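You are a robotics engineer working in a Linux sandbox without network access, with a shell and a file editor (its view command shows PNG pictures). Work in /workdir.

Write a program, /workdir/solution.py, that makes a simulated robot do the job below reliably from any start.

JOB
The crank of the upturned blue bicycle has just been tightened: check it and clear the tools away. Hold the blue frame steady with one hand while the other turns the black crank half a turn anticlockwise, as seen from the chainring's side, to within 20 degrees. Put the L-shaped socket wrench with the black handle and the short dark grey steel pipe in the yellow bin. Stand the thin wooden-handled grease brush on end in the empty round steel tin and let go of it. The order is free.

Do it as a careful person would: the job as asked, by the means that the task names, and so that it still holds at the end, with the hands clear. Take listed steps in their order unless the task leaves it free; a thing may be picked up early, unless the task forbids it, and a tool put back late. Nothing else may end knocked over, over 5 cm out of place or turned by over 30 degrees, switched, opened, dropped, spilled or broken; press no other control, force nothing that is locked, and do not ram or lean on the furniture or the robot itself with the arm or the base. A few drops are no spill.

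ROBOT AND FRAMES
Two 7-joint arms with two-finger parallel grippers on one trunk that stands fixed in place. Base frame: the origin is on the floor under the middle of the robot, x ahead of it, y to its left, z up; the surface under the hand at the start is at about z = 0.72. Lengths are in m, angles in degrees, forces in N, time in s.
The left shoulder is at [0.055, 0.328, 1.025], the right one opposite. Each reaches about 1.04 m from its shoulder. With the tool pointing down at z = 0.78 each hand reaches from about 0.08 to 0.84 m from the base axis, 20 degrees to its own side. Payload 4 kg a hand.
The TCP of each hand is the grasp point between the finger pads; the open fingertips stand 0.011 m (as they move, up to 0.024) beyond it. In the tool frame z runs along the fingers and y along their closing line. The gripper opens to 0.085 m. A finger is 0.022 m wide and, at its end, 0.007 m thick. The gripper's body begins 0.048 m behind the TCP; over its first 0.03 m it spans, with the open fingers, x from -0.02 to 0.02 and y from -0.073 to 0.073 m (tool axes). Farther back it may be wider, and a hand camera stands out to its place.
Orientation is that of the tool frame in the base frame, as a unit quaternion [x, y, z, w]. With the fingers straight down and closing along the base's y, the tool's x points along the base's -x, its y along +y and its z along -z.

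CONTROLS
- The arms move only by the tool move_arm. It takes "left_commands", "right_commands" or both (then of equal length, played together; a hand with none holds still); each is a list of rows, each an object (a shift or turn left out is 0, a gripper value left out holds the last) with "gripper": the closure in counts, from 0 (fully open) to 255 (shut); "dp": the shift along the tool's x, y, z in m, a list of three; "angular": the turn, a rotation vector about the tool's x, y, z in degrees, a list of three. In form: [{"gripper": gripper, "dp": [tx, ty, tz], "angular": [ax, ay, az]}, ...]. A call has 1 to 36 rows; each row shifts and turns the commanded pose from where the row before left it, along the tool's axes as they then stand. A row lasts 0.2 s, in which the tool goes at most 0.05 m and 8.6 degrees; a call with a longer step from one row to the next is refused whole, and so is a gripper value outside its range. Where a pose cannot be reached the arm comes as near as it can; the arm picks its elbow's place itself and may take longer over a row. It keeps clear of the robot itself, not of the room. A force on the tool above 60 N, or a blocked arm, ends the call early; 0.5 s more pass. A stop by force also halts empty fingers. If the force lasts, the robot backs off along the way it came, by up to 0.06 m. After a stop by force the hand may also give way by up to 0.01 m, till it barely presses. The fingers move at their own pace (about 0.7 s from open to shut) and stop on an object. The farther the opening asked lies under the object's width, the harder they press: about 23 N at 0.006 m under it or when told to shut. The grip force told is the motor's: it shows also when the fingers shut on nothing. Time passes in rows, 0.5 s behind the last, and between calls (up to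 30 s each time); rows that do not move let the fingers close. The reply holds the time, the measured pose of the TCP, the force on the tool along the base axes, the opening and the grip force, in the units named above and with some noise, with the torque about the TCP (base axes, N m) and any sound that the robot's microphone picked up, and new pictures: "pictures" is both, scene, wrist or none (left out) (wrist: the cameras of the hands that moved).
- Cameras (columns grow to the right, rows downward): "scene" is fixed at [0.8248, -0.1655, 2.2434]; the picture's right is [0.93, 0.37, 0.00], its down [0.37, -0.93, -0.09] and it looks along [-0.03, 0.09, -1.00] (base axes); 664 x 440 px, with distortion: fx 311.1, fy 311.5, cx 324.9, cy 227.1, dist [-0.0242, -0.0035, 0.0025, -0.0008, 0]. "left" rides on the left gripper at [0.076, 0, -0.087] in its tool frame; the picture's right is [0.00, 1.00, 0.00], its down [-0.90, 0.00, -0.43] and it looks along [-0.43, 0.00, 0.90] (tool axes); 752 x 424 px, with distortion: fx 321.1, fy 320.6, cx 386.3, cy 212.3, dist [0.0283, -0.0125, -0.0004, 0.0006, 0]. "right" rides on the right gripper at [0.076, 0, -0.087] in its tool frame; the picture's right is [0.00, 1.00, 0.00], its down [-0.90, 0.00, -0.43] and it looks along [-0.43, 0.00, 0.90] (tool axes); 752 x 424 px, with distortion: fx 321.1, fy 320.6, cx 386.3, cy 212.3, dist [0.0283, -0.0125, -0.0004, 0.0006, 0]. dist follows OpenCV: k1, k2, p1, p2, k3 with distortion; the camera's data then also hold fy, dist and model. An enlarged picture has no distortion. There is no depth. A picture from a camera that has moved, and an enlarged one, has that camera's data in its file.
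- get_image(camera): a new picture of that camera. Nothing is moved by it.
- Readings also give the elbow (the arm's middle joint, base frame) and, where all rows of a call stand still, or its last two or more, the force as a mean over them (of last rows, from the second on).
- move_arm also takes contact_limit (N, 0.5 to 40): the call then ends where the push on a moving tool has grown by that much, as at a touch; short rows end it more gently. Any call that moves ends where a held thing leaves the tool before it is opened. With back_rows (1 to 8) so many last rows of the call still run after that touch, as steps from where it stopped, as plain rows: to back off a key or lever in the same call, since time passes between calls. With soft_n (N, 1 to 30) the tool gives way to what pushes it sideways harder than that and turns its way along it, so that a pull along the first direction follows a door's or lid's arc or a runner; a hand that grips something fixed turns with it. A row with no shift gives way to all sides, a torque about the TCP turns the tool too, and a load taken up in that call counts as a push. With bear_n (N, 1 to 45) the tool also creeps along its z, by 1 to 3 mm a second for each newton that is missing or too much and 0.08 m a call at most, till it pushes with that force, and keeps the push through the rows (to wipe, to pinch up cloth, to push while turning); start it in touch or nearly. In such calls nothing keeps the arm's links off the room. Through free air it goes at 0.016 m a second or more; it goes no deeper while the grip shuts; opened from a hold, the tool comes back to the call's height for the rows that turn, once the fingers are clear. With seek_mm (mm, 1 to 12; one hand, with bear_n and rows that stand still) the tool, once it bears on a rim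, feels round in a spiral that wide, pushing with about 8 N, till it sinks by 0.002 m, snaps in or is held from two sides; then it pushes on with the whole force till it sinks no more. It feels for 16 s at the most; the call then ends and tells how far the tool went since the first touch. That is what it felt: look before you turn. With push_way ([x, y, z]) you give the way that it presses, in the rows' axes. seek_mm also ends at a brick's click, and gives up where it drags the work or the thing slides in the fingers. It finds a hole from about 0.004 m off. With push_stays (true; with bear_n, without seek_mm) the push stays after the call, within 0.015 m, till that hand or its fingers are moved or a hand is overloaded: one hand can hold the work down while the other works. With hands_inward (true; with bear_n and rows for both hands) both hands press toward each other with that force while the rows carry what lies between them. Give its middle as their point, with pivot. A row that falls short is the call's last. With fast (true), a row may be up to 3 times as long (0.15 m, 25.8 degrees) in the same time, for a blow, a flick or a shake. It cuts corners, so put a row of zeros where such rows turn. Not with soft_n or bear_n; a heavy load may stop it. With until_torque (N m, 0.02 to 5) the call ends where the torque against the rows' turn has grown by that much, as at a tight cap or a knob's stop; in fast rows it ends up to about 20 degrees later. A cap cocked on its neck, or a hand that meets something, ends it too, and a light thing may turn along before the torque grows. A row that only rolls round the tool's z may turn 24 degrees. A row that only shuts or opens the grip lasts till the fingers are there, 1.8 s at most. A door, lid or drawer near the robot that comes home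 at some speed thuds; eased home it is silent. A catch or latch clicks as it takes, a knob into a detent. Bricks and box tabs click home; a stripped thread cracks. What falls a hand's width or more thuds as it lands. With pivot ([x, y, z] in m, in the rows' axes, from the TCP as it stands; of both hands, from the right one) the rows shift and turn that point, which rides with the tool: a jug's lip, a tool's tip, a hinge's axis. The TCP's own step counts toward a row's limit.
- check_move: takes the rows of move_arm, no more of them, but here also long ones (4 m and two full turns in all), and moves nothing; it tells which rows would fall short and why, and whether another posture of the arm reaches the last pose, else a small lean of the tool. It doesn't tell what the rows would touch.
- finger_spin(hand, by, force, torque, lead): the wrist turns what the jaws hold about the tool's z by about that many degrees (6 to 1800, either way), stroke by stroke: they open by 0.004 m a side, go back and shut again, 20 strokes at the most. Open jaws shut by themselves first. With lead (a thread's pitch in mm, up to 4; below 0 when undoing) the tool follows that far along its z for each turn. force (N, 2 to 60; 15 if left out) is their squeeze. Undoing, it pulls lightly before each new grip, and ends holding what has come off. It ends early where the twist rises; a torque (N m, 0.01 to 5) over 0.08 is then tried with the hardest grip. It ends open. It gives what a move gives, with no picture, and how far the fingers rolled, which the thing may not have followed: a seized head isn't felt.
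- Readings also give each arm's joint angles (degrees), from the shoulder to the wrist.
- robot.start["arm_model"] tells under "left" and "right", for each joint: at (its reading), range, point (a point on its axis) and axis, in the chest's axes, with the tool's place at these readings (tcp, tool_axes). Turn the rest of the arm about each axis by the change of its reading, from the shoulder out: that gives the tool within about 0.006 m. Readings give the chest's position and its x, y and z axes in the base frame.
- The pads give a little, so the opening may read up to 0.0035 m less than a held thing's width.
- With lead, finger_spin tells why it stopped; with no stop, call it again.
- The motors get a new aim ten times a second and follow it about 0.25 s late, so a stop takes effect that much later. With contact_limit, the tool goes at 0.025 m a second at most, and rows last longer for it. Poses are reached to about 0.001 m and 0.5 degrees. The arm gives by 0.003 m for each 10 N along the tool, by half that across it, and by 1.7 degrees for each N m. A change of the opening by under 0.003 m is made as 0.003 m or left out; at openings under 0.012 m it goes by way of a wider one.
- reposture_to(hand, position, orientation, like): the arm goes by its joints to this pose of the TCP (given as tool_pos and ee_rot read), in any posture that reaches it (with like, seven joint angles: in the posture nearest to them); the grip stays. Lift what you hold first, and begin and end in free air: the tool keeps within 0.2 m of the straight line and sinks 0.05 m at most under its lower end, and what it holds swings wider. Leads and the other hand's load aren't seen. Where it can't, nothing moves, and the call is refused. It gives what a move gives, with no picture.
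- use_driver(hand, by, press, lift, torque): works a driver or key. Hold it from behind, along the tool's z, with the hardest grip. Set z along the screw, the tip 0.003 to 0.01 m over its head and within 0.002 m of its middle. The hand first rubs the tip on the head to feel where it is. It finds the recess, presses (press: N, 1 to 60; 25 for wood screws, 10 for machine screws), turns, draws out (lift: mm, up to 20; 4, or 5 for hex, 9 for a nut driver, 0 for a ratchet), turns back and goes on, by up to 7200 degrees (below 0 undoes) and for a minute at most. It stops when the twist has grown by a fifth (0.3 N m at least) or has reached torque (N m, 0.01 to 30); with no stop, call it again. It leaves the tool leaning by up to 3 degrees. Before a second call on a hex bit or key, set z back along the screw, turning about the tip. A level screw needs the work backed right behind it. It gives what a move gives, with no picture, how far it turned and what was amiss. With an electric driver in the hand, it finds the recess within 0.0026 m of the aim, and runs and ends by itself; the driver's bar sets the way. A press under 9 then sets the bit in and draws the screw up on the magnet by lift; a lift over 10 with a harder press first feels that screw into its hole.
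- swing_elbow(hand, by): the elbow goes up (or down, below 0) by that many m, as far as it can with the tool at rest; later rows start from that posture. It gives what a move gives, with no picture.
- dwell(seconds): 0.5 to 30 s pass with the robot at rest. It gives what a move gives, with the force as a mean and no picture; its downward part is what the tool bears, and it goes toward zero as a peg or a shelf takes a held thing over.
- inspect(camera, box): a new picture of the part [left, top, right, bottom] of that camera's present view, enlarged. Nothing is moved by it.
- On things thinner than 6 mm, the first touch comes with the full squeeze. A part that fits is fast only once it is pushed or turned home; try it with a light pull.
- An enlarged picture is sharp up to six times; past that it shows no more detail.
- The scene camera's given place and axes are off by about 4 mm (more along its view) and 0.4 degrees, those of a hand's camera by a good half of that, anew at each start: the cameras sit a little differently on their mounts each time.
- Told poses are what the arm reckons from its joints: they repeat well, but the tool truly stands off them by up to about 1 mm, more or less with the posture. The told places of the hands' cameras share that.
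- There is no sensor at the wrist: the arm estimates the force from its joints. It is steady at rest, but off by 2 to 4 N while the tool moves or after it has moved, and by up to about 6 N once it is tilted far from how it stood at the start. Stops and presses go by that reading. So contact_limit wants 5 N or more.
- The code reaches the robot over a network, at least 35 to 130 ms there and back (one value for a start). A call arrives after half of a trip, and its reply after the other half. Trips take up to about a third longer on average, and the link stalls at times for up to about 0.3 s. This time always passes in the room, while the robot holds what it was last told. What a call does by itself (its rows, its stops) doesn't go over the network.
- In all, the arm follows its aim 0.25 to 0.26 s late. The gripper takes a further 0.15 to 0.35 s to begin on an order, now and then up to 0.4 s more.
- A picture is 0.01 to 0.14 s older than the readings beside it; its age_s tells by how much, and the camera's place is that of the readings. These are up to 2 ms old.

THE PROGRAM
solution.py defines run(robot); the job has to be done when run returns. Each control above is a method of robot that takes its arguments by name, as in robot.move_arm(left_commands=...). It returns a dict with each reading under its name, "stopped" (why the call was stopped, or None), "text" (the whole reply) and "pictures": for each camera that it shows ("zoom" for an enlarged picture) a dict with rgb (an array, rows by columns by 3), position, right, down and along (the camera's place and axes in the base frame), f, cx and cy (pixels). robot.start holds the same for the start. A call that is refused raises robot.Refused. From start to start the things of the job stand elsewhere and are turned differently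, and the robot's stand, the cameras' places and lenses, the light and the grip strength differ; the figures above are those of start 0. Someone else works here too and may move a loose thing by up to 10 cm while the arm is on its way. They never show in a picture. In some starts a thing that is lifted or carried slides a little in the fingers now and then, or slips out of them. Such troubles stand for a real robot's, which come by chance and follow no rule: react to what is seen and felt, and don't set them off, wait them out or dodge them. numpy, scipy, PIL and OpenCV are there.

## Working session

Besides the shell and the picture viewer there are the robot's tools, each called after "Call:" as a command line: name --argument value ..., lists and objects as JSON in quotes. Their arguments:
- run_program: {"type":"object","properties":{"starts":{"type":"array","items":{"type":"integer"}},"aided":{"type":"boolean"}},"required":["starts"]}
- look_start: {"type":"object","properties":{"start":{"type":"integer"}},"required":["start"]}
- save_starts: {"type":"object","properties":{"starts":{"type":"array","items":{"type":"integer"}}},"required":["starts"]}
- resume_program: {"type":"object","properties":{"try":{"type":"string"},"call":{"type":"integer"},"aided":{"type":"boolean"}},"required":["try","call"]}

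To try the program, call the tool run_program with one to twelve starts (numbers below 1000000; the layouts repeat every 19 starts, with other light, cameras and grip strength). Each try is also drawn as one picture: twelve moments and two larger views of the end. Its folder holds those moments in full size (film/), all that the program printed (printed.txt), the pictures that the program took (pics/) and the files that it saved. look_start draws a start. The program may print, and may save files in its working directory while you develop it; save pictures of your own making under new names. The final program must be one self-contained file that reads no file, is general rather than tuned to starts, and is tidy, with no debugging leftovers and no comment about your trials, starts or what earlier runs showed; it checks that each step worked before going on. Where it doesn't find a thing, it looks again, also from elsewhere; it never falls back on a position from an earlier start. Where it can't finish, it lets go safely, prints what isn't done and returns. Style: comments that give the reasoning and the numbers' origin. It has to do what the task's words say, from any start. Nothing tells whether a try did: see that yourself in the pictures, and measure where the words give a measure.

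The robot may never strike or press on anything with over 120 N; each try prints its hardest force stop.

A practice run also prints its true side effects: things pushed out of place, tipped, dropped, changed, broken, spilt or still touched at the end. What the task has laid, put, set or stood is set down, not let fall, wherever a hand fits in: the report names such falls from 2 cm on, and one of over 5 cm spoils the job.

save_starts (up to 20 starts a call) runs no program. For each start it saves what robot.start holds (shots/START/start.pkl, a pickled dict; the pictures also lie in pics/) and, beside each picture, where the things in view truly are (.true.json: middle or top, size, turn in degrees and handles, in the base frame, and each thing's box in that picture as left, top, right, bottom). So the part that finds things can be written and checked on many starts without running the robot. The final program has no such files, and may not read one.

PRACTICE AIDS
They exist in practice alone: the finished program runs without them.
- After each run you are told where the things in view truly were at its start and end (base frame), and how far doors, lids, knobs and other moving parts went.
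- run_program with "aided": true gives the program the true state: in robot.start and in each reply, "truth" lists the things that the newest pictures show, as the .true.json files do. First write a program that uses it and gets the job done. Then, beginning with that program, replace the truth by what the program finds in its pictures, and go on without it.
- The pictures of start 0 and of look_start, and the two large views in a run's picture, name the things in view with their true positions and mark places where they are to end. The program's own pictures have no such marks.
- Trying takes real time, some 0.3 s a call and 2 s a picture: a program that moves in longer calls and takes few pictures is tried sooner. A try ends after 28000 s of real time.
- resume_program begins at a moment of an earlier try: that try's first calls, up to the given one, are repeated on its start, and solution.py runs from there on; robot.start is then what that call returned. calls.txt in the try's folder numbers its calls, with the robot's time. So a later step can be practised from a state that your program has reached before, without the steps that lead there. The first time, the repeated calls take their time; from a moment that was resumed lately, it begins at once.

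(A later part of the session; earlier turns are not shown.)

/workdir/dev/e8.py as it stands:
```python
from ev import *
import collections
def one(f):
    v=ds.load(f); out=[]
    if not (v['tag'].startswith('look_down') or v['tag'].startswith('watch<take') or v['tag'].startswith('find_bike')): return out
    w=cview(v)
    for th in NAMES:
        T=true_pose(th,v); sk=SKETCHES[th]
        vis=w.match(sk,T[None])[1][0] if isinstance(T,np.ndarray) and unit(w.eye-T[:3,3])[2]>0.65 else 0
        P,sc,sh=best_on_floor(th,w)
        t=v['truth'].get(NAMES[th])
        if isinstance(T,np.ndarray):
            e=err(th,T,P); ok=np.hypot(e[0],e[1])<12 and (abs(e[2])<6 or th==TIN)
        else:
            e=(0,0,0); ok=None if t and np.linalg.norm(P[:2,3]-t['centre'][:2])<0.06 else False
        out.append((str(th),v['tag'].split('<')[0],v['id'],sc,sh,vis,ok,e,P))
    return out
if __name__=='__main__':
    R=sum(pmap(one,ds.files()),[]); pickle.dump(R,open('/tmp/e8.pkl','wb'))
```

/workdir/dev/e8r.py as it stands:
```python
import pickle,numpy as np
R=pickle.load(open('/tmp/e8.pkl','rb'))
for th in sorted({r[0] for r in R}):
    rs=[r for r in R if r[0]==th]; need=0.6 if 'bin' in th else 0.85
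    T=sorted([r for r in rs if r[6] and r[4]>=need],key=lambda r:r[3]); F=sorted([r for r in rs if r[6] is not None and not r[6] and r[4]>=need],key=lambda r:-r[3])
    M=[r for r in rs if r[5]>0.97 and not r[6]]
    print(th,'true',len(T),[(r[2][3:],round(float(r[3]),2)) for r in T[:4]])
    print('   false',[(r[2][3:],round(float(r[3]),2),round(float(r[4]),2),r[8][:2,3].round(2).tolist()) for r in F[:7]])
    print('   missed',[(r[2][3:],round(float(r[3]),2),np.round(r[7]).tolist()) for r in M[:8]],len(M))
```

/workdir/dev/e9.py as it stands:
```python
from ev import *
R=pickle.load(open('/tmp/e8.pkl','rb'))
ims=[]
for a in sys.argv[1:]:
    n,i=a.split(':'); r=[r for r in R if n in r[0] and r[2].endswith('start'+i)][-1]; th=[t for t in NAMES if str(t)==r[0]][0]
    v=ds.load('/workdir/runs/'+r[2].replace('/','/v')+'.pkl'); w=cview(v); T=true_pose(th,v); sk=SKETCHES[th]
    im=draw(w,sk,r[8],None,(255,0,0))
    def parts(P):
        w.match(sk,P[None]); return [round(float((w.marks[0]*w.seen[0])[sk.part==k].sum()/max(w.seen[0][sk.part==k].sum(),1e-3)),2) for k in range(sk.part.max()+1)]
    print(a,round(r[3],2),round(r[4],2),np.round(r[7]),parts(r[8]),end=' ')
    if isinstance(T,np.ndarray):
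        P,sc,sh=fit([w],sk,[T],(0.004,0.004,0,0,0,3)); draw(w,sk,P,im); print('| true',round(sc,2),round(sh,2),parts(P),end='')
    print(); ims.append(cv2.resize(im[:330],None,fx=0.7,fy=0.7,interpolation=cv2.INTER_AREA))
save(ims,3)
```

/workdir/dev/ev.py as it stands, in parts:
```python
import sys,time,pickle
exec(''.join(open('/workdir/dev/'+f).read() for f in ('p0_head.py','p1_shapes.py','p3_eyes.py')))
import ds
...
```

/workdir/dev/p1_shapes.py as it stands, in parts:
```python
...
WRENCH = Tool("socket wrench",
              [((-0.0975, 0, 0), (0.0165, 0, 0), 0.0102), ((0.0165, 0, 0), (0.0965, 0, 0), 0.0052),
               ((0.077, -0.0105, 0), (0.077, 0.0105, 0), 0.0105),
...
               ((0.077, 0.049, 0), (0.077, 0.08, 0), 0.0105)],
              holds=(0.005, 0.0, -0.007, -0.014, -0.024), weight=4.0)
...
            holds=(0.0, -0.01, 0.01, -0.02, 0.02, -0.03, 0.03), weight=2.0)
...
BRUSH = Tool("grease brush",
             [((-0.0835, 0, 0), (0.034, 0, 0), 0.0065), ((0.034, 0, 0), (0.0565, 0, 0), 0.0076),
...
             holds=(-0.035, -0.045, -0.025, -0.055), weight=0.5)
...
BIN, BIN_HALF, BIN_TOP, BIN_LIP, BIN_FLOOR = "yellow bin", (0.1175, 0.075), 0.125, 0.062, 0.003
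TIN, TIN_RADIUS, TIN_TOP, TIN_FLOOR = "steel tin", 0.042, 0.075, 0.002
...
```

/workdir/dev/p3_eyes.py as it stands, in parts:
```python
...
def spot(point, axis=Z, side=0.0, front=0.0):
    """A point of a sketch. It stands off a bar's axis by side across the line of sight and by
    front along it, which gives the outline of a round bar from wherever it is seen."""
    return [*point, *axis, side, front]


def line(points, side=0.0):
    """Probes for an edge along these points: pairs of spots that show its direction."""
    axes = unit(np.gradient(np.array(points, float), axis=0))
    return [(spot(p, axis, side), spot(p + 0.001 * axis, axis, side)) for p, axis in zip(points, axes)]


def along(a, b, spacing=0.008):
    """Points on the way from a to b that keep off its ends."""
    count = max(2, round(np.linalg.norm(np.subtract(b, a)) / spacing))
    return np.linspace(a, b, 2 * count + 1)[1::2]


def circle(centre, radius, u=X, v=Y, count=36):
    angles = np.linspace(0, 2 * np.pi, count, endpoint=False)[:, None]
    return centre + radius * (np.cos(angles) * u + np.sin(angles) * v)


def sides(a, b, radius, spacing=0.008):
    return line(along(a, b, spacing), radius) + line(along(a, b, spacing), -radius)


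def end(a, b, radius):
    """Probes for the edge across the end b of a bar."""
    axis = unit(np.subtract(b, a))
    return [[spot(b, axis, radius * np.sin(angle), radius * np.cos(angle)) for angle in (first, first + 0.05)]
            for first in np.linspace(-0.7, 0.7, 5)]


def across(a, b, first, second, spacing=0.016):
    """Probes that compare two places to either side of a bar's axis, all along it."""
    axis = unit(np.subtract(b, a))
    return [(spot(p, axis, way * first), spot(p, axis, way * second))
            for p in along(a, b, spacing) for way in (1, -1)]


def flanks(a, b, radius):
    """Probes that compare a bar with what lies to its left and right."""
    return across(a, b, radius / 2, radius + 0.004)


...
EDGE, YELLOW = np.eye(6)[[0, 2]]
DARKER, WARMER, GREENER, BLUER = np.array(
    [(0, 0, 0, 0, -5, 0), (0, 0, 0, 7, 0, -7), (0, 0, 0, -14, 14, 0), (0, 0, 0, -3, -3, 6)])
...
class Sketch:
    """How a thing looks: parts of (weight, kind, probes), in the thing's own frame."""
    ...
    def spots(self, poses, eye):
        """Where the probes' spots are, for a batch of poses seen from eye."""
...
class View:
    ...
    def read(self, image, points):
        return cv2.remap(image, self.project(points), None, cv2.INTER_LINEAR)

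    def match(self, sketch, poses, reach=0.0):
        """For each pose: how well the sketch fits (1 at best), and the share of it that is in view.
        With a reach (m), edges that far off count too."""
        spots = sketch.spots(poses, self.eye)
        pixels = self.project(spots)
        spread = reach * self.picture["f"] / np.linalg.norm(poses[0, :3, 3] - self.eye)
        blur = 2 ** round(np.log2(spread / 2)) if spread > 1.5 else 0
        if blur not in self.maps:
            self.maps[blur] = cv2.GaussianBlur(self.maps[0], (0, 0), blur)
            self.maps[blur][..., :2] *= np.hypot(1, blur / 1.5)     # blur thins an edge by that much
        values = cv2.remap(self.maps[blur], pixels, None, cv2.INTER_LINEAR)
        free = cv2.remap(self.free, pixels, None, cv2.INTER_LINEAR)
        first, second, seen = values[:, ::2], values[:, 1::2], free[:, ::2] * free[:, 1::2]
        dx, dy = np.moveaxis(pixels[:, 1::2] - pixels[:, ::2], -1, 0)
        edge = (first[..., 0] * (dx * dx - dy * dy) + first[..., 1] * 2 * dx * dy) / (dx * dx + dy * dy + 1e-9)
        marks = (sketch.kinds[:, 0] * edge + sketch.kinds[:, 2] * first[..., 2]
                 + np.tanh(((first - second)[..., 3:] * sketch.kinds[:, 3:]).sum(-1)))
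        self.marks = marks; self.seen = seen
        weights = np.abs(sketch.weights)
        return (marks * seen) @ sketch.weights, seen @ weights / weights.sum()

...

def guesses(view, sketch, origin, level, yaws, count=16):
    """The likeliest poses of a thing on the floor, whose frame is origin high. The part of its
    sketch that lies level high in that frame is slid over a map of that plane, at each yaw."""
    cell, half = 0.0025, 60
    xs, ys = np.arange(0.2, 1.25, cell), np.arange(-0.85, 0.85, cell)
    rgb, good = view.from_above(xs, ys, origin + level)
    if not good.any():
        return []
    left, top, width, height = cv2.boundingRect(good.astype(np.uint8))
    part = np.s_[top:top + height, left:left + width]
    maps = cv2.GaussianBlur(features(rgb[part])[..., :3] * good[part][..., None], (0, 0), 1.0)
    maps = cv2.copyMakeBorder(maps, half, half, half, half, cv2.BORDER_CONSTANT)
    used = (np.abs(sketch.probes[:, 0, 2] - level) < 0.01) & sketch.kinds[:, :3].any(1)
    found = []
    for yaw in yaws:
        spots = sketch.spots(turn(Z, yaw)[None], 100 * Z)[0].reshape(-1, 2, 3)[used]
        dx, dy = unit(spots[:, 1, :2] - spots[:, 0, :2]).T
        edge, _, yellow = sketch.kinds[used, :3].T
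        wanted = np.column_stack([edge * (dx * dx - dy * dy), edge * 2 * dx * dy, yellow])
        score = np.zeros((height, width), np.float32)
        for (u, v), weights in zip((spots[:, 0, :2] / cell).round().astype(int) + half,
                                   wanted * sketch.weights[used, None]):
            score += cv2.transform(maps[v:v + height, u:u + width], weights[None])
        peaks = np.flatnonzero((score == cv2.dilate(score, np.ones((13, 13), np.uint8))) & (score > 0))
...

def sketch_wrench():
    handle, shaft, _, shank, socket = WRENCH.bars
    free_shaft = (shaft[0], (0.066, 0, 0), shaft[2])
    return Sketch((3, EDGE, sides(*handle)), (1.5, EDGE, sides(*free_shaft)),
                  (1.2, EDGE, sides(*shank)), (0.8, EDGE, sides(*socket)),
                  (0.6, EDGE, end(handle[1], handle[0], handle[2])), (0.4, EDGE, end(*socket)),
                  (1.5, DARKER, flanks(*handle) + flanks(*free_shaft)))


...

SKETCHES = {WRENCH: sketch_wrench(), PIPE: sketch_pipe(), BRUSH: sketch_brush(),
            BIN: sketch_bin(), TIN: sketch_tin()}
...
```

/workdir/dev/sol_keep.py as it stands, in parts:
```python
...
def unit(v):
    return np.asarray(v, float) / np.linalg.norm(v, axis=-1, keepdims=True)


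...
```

```bash
cd /workdir/dev; python3 - <<'E'
s=open('p3_eyes.py').read()
a=s.index("def sketch_wrench"); b=s.index("SKETCHES = ")
s=s[:a]+'''def beyond(a, b, radius):
    """Probes for sides that go on past the end b: a sign of something longer than the bar."""
    axis = unit(np.subtract(b, a))
    return sides(b + 0.008 * axis, b + 0.032 * axis, radius)


def sketch_wrench():
    (butt, neck, radius), (_, _, thin), _, shank, socket = WRENCH.bars
    handle, shaft = (neck, butt, radius), (neck, (0.066, 0, 0), thin)
    return Sketch((2.5, EDGE, sides(*handle)), (1.5, EDGE, sides(*shaft)),
                  (1.5, EDGE, sides(*shank)), (1, EDGE, sides(*socket)),
                  (0.6, EDGE, end(*handle)), (0.4, EDGE, end(*socket)),
                  (1.5, DARKER / 2, flanks(*handle) + flanks(*shaft)),
                  (-1, EDGE, beyond(*handle)), (-1, EDGE, sides(*shaft[:2], radius)))


def sketch_pipe():
    (a, b, radius), = PIPE.bars
    # Unlike its shadow it is greenish, and darker at its sides than along its middle.
    return Sketch((4, EDGE, sides(a, b, radius)), (2, EDGE, end(a, b, radius) + end(b, a, radius)),
                  (1, DARKER, across(a, b, radius - 0.002, radius + 0.002)),
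                  (1, DARKER, across(a, b, radius - 0.002, 0.002)), (2, GREENER, flanks(a, b, radius)),
                  (-2, EDGE, beyond(a, b, radius) + beyond(b, a, radius)))


def sketch_brush():
    (butt, neck, radius), ferrule, bristles = BRUSH.bars
    handle = neck, butt, radius
    # The bare metal of the ferrule, between wood and reddish bristles, tells which end is which.
    band = [(spot(x * X), spot(0.046 * X)) for x in (0.022, 0.07)]
    return Sketch((3, EDGE, sides(*handle)), (1.5, EDGE, sides(*ferrule) + sides(*bristles)),
                  (1, EDGE, end(*handle) + end(*bristles)), (2, WARMER, flanks(*handle)),
                  (2, WARMER, band), (-1.5, EDGE, beyond(*handle) + beyond(*bristles)),
                  (-3, YELLOW, across(ferrule[0], bristles[1], 0.004, 0.004)))


def sketch_bin():
    def outline(x, y, z, corners):
        corners = np.multiply(corners, (x, y, z))
        return [probe for a, b in zip(corners, corners[1:]) for probe in line(along(a, b, 0.015))]

    rim, front = [(1, 1, 1), (-1, 1, 1), (-1, -1, 1), (1, -1, 1)], [(1, -1, 1), (1, 1, 1)]
    x, y = np.subtract(BIN_HALF, 0.002)
    # The side walls stand out beyond the low lip, which tells the front from the back.
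    tips = [probe for way in (1, -1) for probe in line(along((0.09, way * 0.0715, BIN_TOP), (x, way * 0.0715, BIN_TOP)))]
    return Sketch((4, EDGE, outline(x, y, BIN_TOP, rim)), (1, EDGE, outline(x, y, BIN_LIP, front)),
                  (1.5, EDGE, outline(0.111, 0.069, BIN_FLOOR, rim + rim[:1])),
                  (1.5, YELLOW, outline(0.108, 0.065, BIN_TOP - 0.005, rim)), (1, YELLOW, tips))


def sketch_tin():
    return Sketch((3, EDGE, line(circle(TIN_TOP * Z, TIN_RADIUS - 0.001))),
                  (2, EDGE, line(circle(TIN_FLOOR * Z, TIN_RADIUS - 0.0015))),
                  # A jar's lid of the same width has an orange wall; the tin's is plain steel.
                  (-2, WARMER, list(zip(*[[spot(point) for point in circle(TIN_TOP * Z, TIN_RADIUS + off)]
                                          for off in (-0.003, 0.006)]))))


'''+s[b:]
s=s.replace("""        self.marks = marks;""","""        marks = np.where(sketch.weights > 0, marks, np.maximum(marks, 0))
        self.marks = marks;""")
s=s.replace("level, yaws, count=16)","level, yaws, count=40)").replace("np.arange(0.2, 1.25, cell)","np.arange(0.2, 1.05, cell)")
s=s.replace("""        spots = sketch.spots(turn""","""        spots = sketch.spots(turn""").replace("& sketch.kinds[:, :3].any(1)","& sketch.kinds[:, :3].any(1)")
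open('p3_eyes.py','w').write(s)
s=open('e8r.py').read().replace("need=0.6 if 'bin' in th else 0.85","need=0.8 if 'bin' in th else 0.93"); open('e8r.py','w').write(s)
s=open('e8.py').read().replace(" or v['tag'].startswith('find_bike')","").replace("v['tag'].startswith('watch<take')","v['tag'].startswith('watch<take') and v['hand'][2,3]>0.85"); open('e8.py','w').write(s)
E
time OMP_NUM_THREADS=1 python3 e8.py; python3 e8r.py
```

```text
grease brush true 0 []
   false []
   missed [('_start1/023', 0.0, [367.0, -346.0, 147.0]), ('_start6/023', 0.0, [58.0, 472.0, -44.0]), ('_start6/039', 0.0, [307.0, -268.0, 163.0]), ('_start6/040', 0.0, [307.0, -268.0, 163.0]), ('_start8/008', 0.0, [-288.0, -350.0, 83.0]), ('_start8/026', 0.0, [-288.0, -350.0, 83.0]), ('_start0/023', 0.0, [126.0, 501.0, -100.0]), ('_start10/008', 0.0, [-331.0, 225.0, -1.0])] 111
socket wrench true 43 [('_start54/010', 0.44), ('_start1/009', 0.51), ('_start76/010', 0.54), ('_start76/017', 0.59)]
   false [('_start34/016', 0.43, 1.0, [0.3, 0.33]), ('_start1/016', 0.43, 1.0, [0.81, -0.17]), ('_start88/016', 0.42, 1.0, [0.34, 0.12]), ('_start14/008', 0.41, 1.0, [0.4, 0.06]), ('_start11/008', 0.4, 1.0, [0.36, 0.22]), ('_start4/016', 0.4, 1.0, [0.8, -0.17]), ('_start34/008', 0.39, 1.0, [0.3, 0.35])]
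   missed [] 0
steel pipe true 34 [('_start54/024', 0.56), ('_start54/010', 0.58), ('_start16/016', 0.62), ('_start36/024', 0.62)]
   false [('_start8/018', 0.42, 0.94, [0.54, 0.39]), ('_start34/023', 0.42, 0.93, [0.41, 0.37]), ('_start36/016', 0.4, 1.0, [0.21, 0.18]), ('_start5/016', 0.4, 0.95, [0.36, 0.39]), ('_start10/024', 0.39, 1.0, [0.29, 0.55]), ('_start95/012', 0.39, 0.99, [0.63, -0.27]), ('_start34/008', 0.39, 1.0, [0.39, 0.38])]
   missed [] 0
steel tin true 112 [('_start41/040', 0.22), ('_start81/040', 0.25), ('_start48/041', 0.25), ('_start51/040', 0.26)]
   false []
   missed [('_start10/043', 0.52, [-123.0, 349.0, 0.0])] 1
yellow bin true 62 [('_start6/039', 0.52), ('_start88/011', 0.54), ('_start88/046', 0.55), ('_start88/016', 0.57)]
   false []
   missed [] 0<string>:20: RuntimeWarning: invalid value encountered in divide
<string>:20: RuntimeWarning: invalid value encountered in divide

real	7m1.908s
user	13m0.023s
sys	0m49.643s
```

```bash
cd /workdir/dev; sed -i 's/bristles\[1\], 0.004, 0.004)/bristles[1], 0.004, 0)/' p3_eyes.py; python3 e9.py wrench:54/010 wrench:1/009 wrench:76/010 wrench:34/016 wrench:1/016 wrench:14/008 tin:41/040 tin:48/041 tin:10/043
```

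```text
wrench:54/010 0.44 1.0 [ 7.  3. -4.] [0.43, 0.46, 0.38, 0.34, 0.37, 0.15, 0.71, 0.01, 0.04] | true 0.63 1.0 [0.78, 0.85, 0.29, 0.61, 0.72, 0.16, 0.69, 0.05, 0.05]
wrench:1/009 0.51 1.0 [-0.  2.  3.] [0.38, 0.71, 0.76, 0.25, 0.39, -0.06, 0.93, 0.11, 0.31] | true 0.51 1.0 [0.37, 0.71, 0.75, 0.25, 0.44, -0.04, 0.93, 0.1, 0.32]
wrench:76/010 0.54 1.0 [-1.  9. -0.] [0.69, 0.32, 0.62, 0.12, 0.26, 0.69, 0.88, 0.06, 0.08] | true 0.54 1.0 [0.7, 0.29, 0.65, 0.12, 0.27, 0.64, 0.87, 0.07, 0.05]
wrench:34/016 0.43 1.0 [-353.  567.  -94.] [0.46, 0.64, 0.42, 0.05, 0.8, -0.32, 0.55, 0.04, 0.04] | true 0.0 0.0 [0.0, 0.0, 0.0, 0.0, 0.0, 0.0, 0.0, 0.0, 0.0]
wrench:1/016 0.43 1.0 [0 0 0] [0.48, 0.81, -0.07, 0.17, 0.45, -0.03, 0.8, 0.01, 0.08] 
wrench:14/008 0.41 1.0 [-306.  281.  145.] [0.42, 0.49, 0.42, 0.13, 0.88, 0.03, 0.49, 0.09, 0.03] | true 0.0 0.0 [0.0, 0.0, 0.0, 0.0, 0.0, 0.0, 0.0, 0.0, 0.0]
tin:41/040 0.22 1.0 [1. 3. 0.] [0.53, 0.29, 0.54] | true 0.22 1.0 [0.52, 0.28, 0.52]
tin:48/041 0.25 1.0 [2. 0. 0.] [0.66, 0.16, 0.53] | true 0.26 1.0 [0.65, 0.19, 0.52]
tin:10/043 0.52 0.12 [-123.  349.    0.] [0.62, 0.0, 0.0] | true 0.32 1.0 [0.45, 0.36, 0.23]
```

View /workdir/v/m.png

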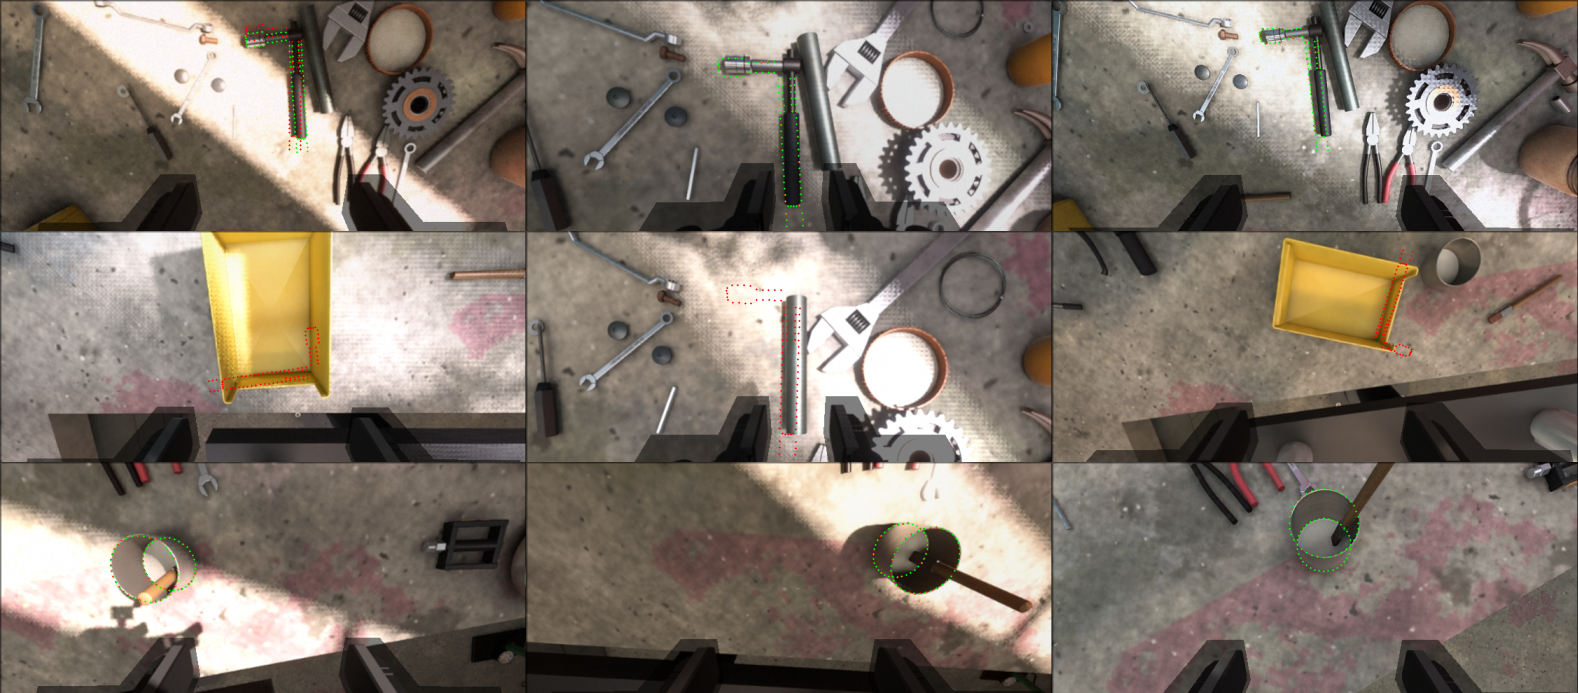

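```bash
cd /workdir/dev; ls; wc -l p*.py; cat build.sh; cat p0_head.py p1_shapes.py
```

```text
build.sh
cal.py
cal2.py
cal3.py
ds.py
dv.py
e1.py
e10.py
e2.py
e3.py
e4.py
e5.py
e6.py
e7.py
e8.py
e8r.py
e9.py
ev.py
fake.py
kin.py
mont.py
offs.pkl
p0_head.py
p1_shapes.py
p2_arm.py
p3_eyes.py
p4_job.py
p4_job_v1.py
shim.py
sol_keep.py
t_arm.py
truth_eyes.py
xlib.py
   77 p0_head.py
  157 p1_shapes.py
  231 p2_arm.py
  323 p3_eyes.py
  516 p4_job.py
  363 p4_job_v1.py
 1667 total
#!/bin/sh
cd /workdir
case $1 in
truth) cat dev/p0_head.py dev/p1_shapes.py dev/p2_arm.py dev/truth_eyes.py dev/shim.py dev/p4_job.py > solution.py;;
esac
import itertools

import cv2
import numpy as np
from scipy import ndimage, optimize
from scipy.spatial.transform import Rotation

FLOOR = 0.72            # the surface that everything stands on (given with the job)
X, Y, Z = np.eye(3)


class Trouble(Exception):
    """A step did not work out; the text says what was seen or felt."""


# ---------------------------------------------------------------- geometry
# Poses are 4 x 4 matrices, lengths are in m and angles in degrees.

def unit(v):
    return np.asarray(v, float) / np.linalg.norm(v, axis=-1, keepdims=True)


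def shift(x=0.0, y=0.0, z=0.0):
    pose = np.eye(4)
    pose[:3, 3] = x, y, z
    return pose


def turn(axis, degrees):
    pose = np.eye(4)
    pose[:3, :3] = Rotation.from_rotvec(np.radians(degrees) * axis).as_matrix()
    return pose


def aimed(origin, z_axis, y_axis):
    """The pose at origin with this z axis, and its y axis as near y_axis as can be."""
    z = unit(z_axis)
    x = unit(np.cross(y_axis, z))
    pose = shift(*origin)
    pose[:3, :3] = np.column_stack([x, np.cross(z, x), z])
    return pose


def placed(pose, points):
    """Points given in the frame(s) of pose, in the frame that pose is given in."""
    return np.asarray(points) @ np.swapaxes(pose[..., :3, :3], -1, -2) + pose[..., None, :3, 3]


def twist(a, b):
    """The rotation vector (degrees, in a's axes) that turns pose a into pose b."""
    return Rotation.from_matrix(a[:3, :3].T @ b[:3, :3]).as_rotvec(degrees=True)


def apart(a, b):
    """Distance and angle between two poses."""
    return np.linalg.norm(a[:3, 3] - b[:3, 3]), np.linalg.norm(twist(a, b))


def between(a, b, step, angle):
    """Evenly spaced poses after a up to b, at most step and angle apart."""
    distance, degrees = apart(a, b)
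    count = max(1, int(np.ceil(max(distance / step, degrees / angle))))
    way, vector = b[:3, 3] - a[:3, 3], twist(a, b)
    return [shift(*way * k / count) @ a @ turn(vector, k / count) for k in range(1, count + 1)]


def heading(pose):
    """The compass direction of a pose's x axis."""
    return np.degrees(np.arctan2(pose[1, 0], pose[0, 0]))


def wrapped(degrees):
    return (degrees + 180.0) % 360.0 - 180.0


inverse = np.linalg.inv


# ---------------------------------------------------------------- shapes
# The sizes below are those of the things themselves, read off enlarged pictures.
# Where each thing stands is always taken from the cameras.

class Solid:
    """A box with rounded edges; with half sizes of zero it is a rod or a ball."""

    def __init__(self, pose, half, radius=0.0):
        self.back, self.half, self.radius = inverse(pose), np.array(half), radius

    def distance(self, points):
        over = np.abs(points @ self.back[:3, :3].T + self.back[:3, 3]) - self.half
        return (np.linalg.norm(np.maximum(over, 0), axis=-1)
                + np.minimum(over.max(-1), 0) - self.radius)


def block(pose, low, high):
    low, high = np.array(low), np.array(high)
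    return Solid(pose @ shift(*(low + high) / 2), (high - low) / 2)


def rod(pose, a, b, radius):
    """A round bar from a to b (in the frame of pose) with its ends rounded inward."""
    a, b = np.array(a, float), np.array(b, float)
    half = max(np.linalg.norm(b - a) / 2 - radius / 2, 0.0)
    return Solid(pose @ aimed((a + b) / 2, b - a, np.eye(3)[np.abs(b - a).argmin()]),
                 (0, 0, half), radius)


def clearance(poses, balls, solids):
    """For each pose, the least gap between the balls (x, y, z, radius) on it and the solids."""
    centres = placed(np.asarray(poses), balls[:, :3])
    gaps = [solid.distance(centres) - balls[:, 3] for solid in solids]
    return np.min(gaps, axis=(0, -1)) if gaps else np.ones(centres.shape[:-2])


class Tool:
    """A long thing that lies on the floor, as round bars (from, to, radius) in its own frame.

    x runs along the first bar, which is the one to grip; holds are the places along it where
    the fingers may go, the best one first.
    """

    def __init__(self, name, bars, holds, weight):
        self.name, self.bars, self.holds, self.weight = name, bars, holds, weight
        self.radius = bars[0][2]
        self.balls = np.array([
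            [*point, radius] for a, b, radius in bars
            for point in np.linspace(a + radius / 2 * unit(np.subtract(b, a)),
                                     b - radius / 2 * unit(np.subtract(b, a)),
                                     2 + int(np.linalg.norm(np.subtract(b, a)) / 0.02))])

    def __str__(self):
        return self.name

    def solids(self, pose):
        return [rod(pose, *bar) for bar in self.bars]


# Handle, shaft, then head, shank and socket, which stand off sideways along +y. It balances
# near the handle's inner end.
WRENCH = Tool("socket wrench",
              [((-0.0975, 0, 0), (0.0165, 0, 0), 0.0102), ((0.0165, 0, 0), (0.0965, 0, 0), 0.0052),
               ((0.077, -0.0105, 0), (0.077, 0.0105, 0), 0.0105),
               ((0.077, 0.0105, 0), (0.077, 0.049, 0), 0.006),
               ((0.077, 0.049, 0), (0.077, 0.08, 0), 0.0105)],
              holds=(0.005, 0.0, -0.007, -0.014, -0.024), weight=4.0)
PIPE = Tool("steel pipe", [((-0.085, 0, 0), (0.085, 0, 0), 0.0128)],
            holds=(0.0, -0.01, 0.01, -0.02, 0.02, -0.03, 0.03), weight=2.0)
# Wooden handle, ferrule and bristles. Held this far up, the fingers stay well over the tin's rim.
BRUSH = Tool("grease brush",
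             [((-0.0835, 0, 0), (0.034, 0, 0), 0.0065), ((0.034, 0, 0), (0.0565, 0, 0), 0.0076),
              ((0.0565, 0, 0), (0.0835, 0, 0), 0.0078)],
             holds=(-0.035, -0.045, -0.025, -0.055), weight=0.5)

# The bin's frame lies on the floor under its middle, with x toward its low, open front.
BIN, BIN_HALF, BIN_TOP, BIN_LIP, BIN_FLOOR = "yellow bin", (0.1175, 0.075), 0.125, 0.062, 0.003
TIN, TIN_RADIUS, TIN_TOP, TIN_FLOOR = "steel tin", 0.042, 0.075, 0.002


def bin_solids(pose):
    """Side walls, their turned-in front edges, back wall, its ledge, and front lip."""
    (length, width), top = BIN_HALF, BIN_TOP
    return [block(pose, *corners) for corners in (
        ((-length, 0.071, 0), (length, width, top)), ((-length, -width, 0), (length, -0.071, top)),
        ((0.112, 0.061, 0), (length, width, top)), ((0.112, -width, 0), (length, -0.061, top)),
        ((-length, -width, 0), (-0.112, width, top)),
        ((-length, -width, 0.105), (-0.104, width, top)),
        ((0.111, -width, 0), (length, width, BIN_LIP)))]


def tin_solids(pose):
    return [Solid(pose @ shift(z=0.033), (0, 0, 0.033), TIN_RADIUS + 0.001)]


# The bicycle's frame has its origin in the middle of the crank's spindle, x toward the rear,
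# z up and y away from the chainring's side.
BIKE, SPINDLE_HEIGHT = "blue frame", 0.563
DOWN_TUBE = ((-0.09, 0, -0.053), (-0.46, 0, -0.274), 0.024)
BLUE_TUBES = [
    DOWN_TUBE,
    ((-0.004, 0, -0.09), (-0.012, 0, -0.36), 0.016),                        # seat tube
    ((-0.47, 0, -0.25), (-0.485, 0, -0.37), 0.022),                         # head tube
    ((-0.46, 0, -0.345), (-0.26, 0, -0.33), 0.02),                          # top tube, which is bent
    ((-0.26, 0, -0.33), (-0.02, 0, -0.27), 0.02),
    ((0.09, -0.04, -0.04), (0.31, -0.065, -0.135), 0.012),                  # chain stays
    ((0.09, 0.04, -0.04), (0.31, 0.065, -0.135), 0.012),
    ((0.02, -0.02, -0.275), (0.31, -0.065, -0.15), 0.008),                  # seat stays
    ((0.02, 0.02, -0.275), (0.31, 0.065, -0.15), 0.008)]
BIKE_PARTS = [
    ((-0.14, 0, -0.52), (0.13, 0, -0.52), 0.065),                           # saddle
    ((-0.012, 0, -0.36), (-0.02, 0, -0.52), 0.016),                         # seat post
    ((0.3, -0.08, -0.11), (0.46, -0.08, -0.11), 0.06),                      # derailleur
    ((-0.5, 0, -0.25), (-0.5, 0, 0.2), 0.1),                                # fork
    ((-0.48, -0.32, -0.52), (-0.48, 0.32, -0.52), 0.07)]                    # handlebar
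CRANK_LENGTH, CRANK_OUT = 0.153, 0.072      # spindle to pedal eye; the arm's middle off the frame's
RING_RADIUS, RING_OUT = 0.081, 0.05


def bike_solids(pose):
    return [rod(pose, *bar) for bar in BLUE_TUBES + BIKE_PARTS]


# The robot's own plate, the columns of its arms and its mast.
ROBOT_STAND = [block(np.eye(4), (-0.11, -0.47, 0.0), (0.175, 0.47, 0.745))] + [
    rod(np.eye(4), (x, y, 0.7), (x, y, top), 0.065)
    for x, y, top in ((0.06, 0.33, 1.1), (0.06, -0.33, 1.1), (-0.06, 0.0, 1.7))]


CAMERA = np.array([0.076, 0.0, -0.087])     # a hand camera's place in the tool's frame


def fingertip(opening):
    """How far the fingertips stand beyond the TCP: they swing on links 0.057 m long, from
    0.024 m when nearly shut to 0.011 m when open."""
    return 0.024 - 0.057 + np.sqrt(0.057 ** 2 - (opening / 2 - 0.0052) ** 2)


def hand_balls(opening):
    """The hand as balls (x, y, z, radius) in the tool's frame."""
    half, tip = opening / 2, fingertip(opening)
    knuckle = 0.058 + 0.1 * half + 0.004 * (half / 0.0425) ** 2
    balls = [(0, 0, -0.075, 0.025), (0, 0, -0.125, 0.042), (-0.043, 0, -0.1, 0.022),
             (0.081, 0, -0.102, 0.021)]                                     # body and camera
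    balls += [(0, 0, z, 0.047) for z in (-0.17, -0.22, -0.27, -0.31)]       # wrist
    for y in (-1, 1):
        balls += [(0.055, 0.028 * y, -0.155, 0.025), (0, 0.02 * y, -0.085, 0.022),
                  (0, y * (half + 0.016), tip - 0.051, 0.013),
                  (0, y * (half + 0.014 + knuckle) / 2, tip - 0.074, 0.011)]
        for x in (-1, 1):
            balls += [(0.0075 * x, y * (half + 0.0035), tip - 0.0035, 0.0035),
                      (0.008 * x, y * knuckle, tip - 0.097, 0.007)]
            balls += [(0.005 * x, y * (half + 0.0065), tip - back, 0.0065)
                      for back in (0.013, 0.024, 0.035)]
    return np.array(balls)
```

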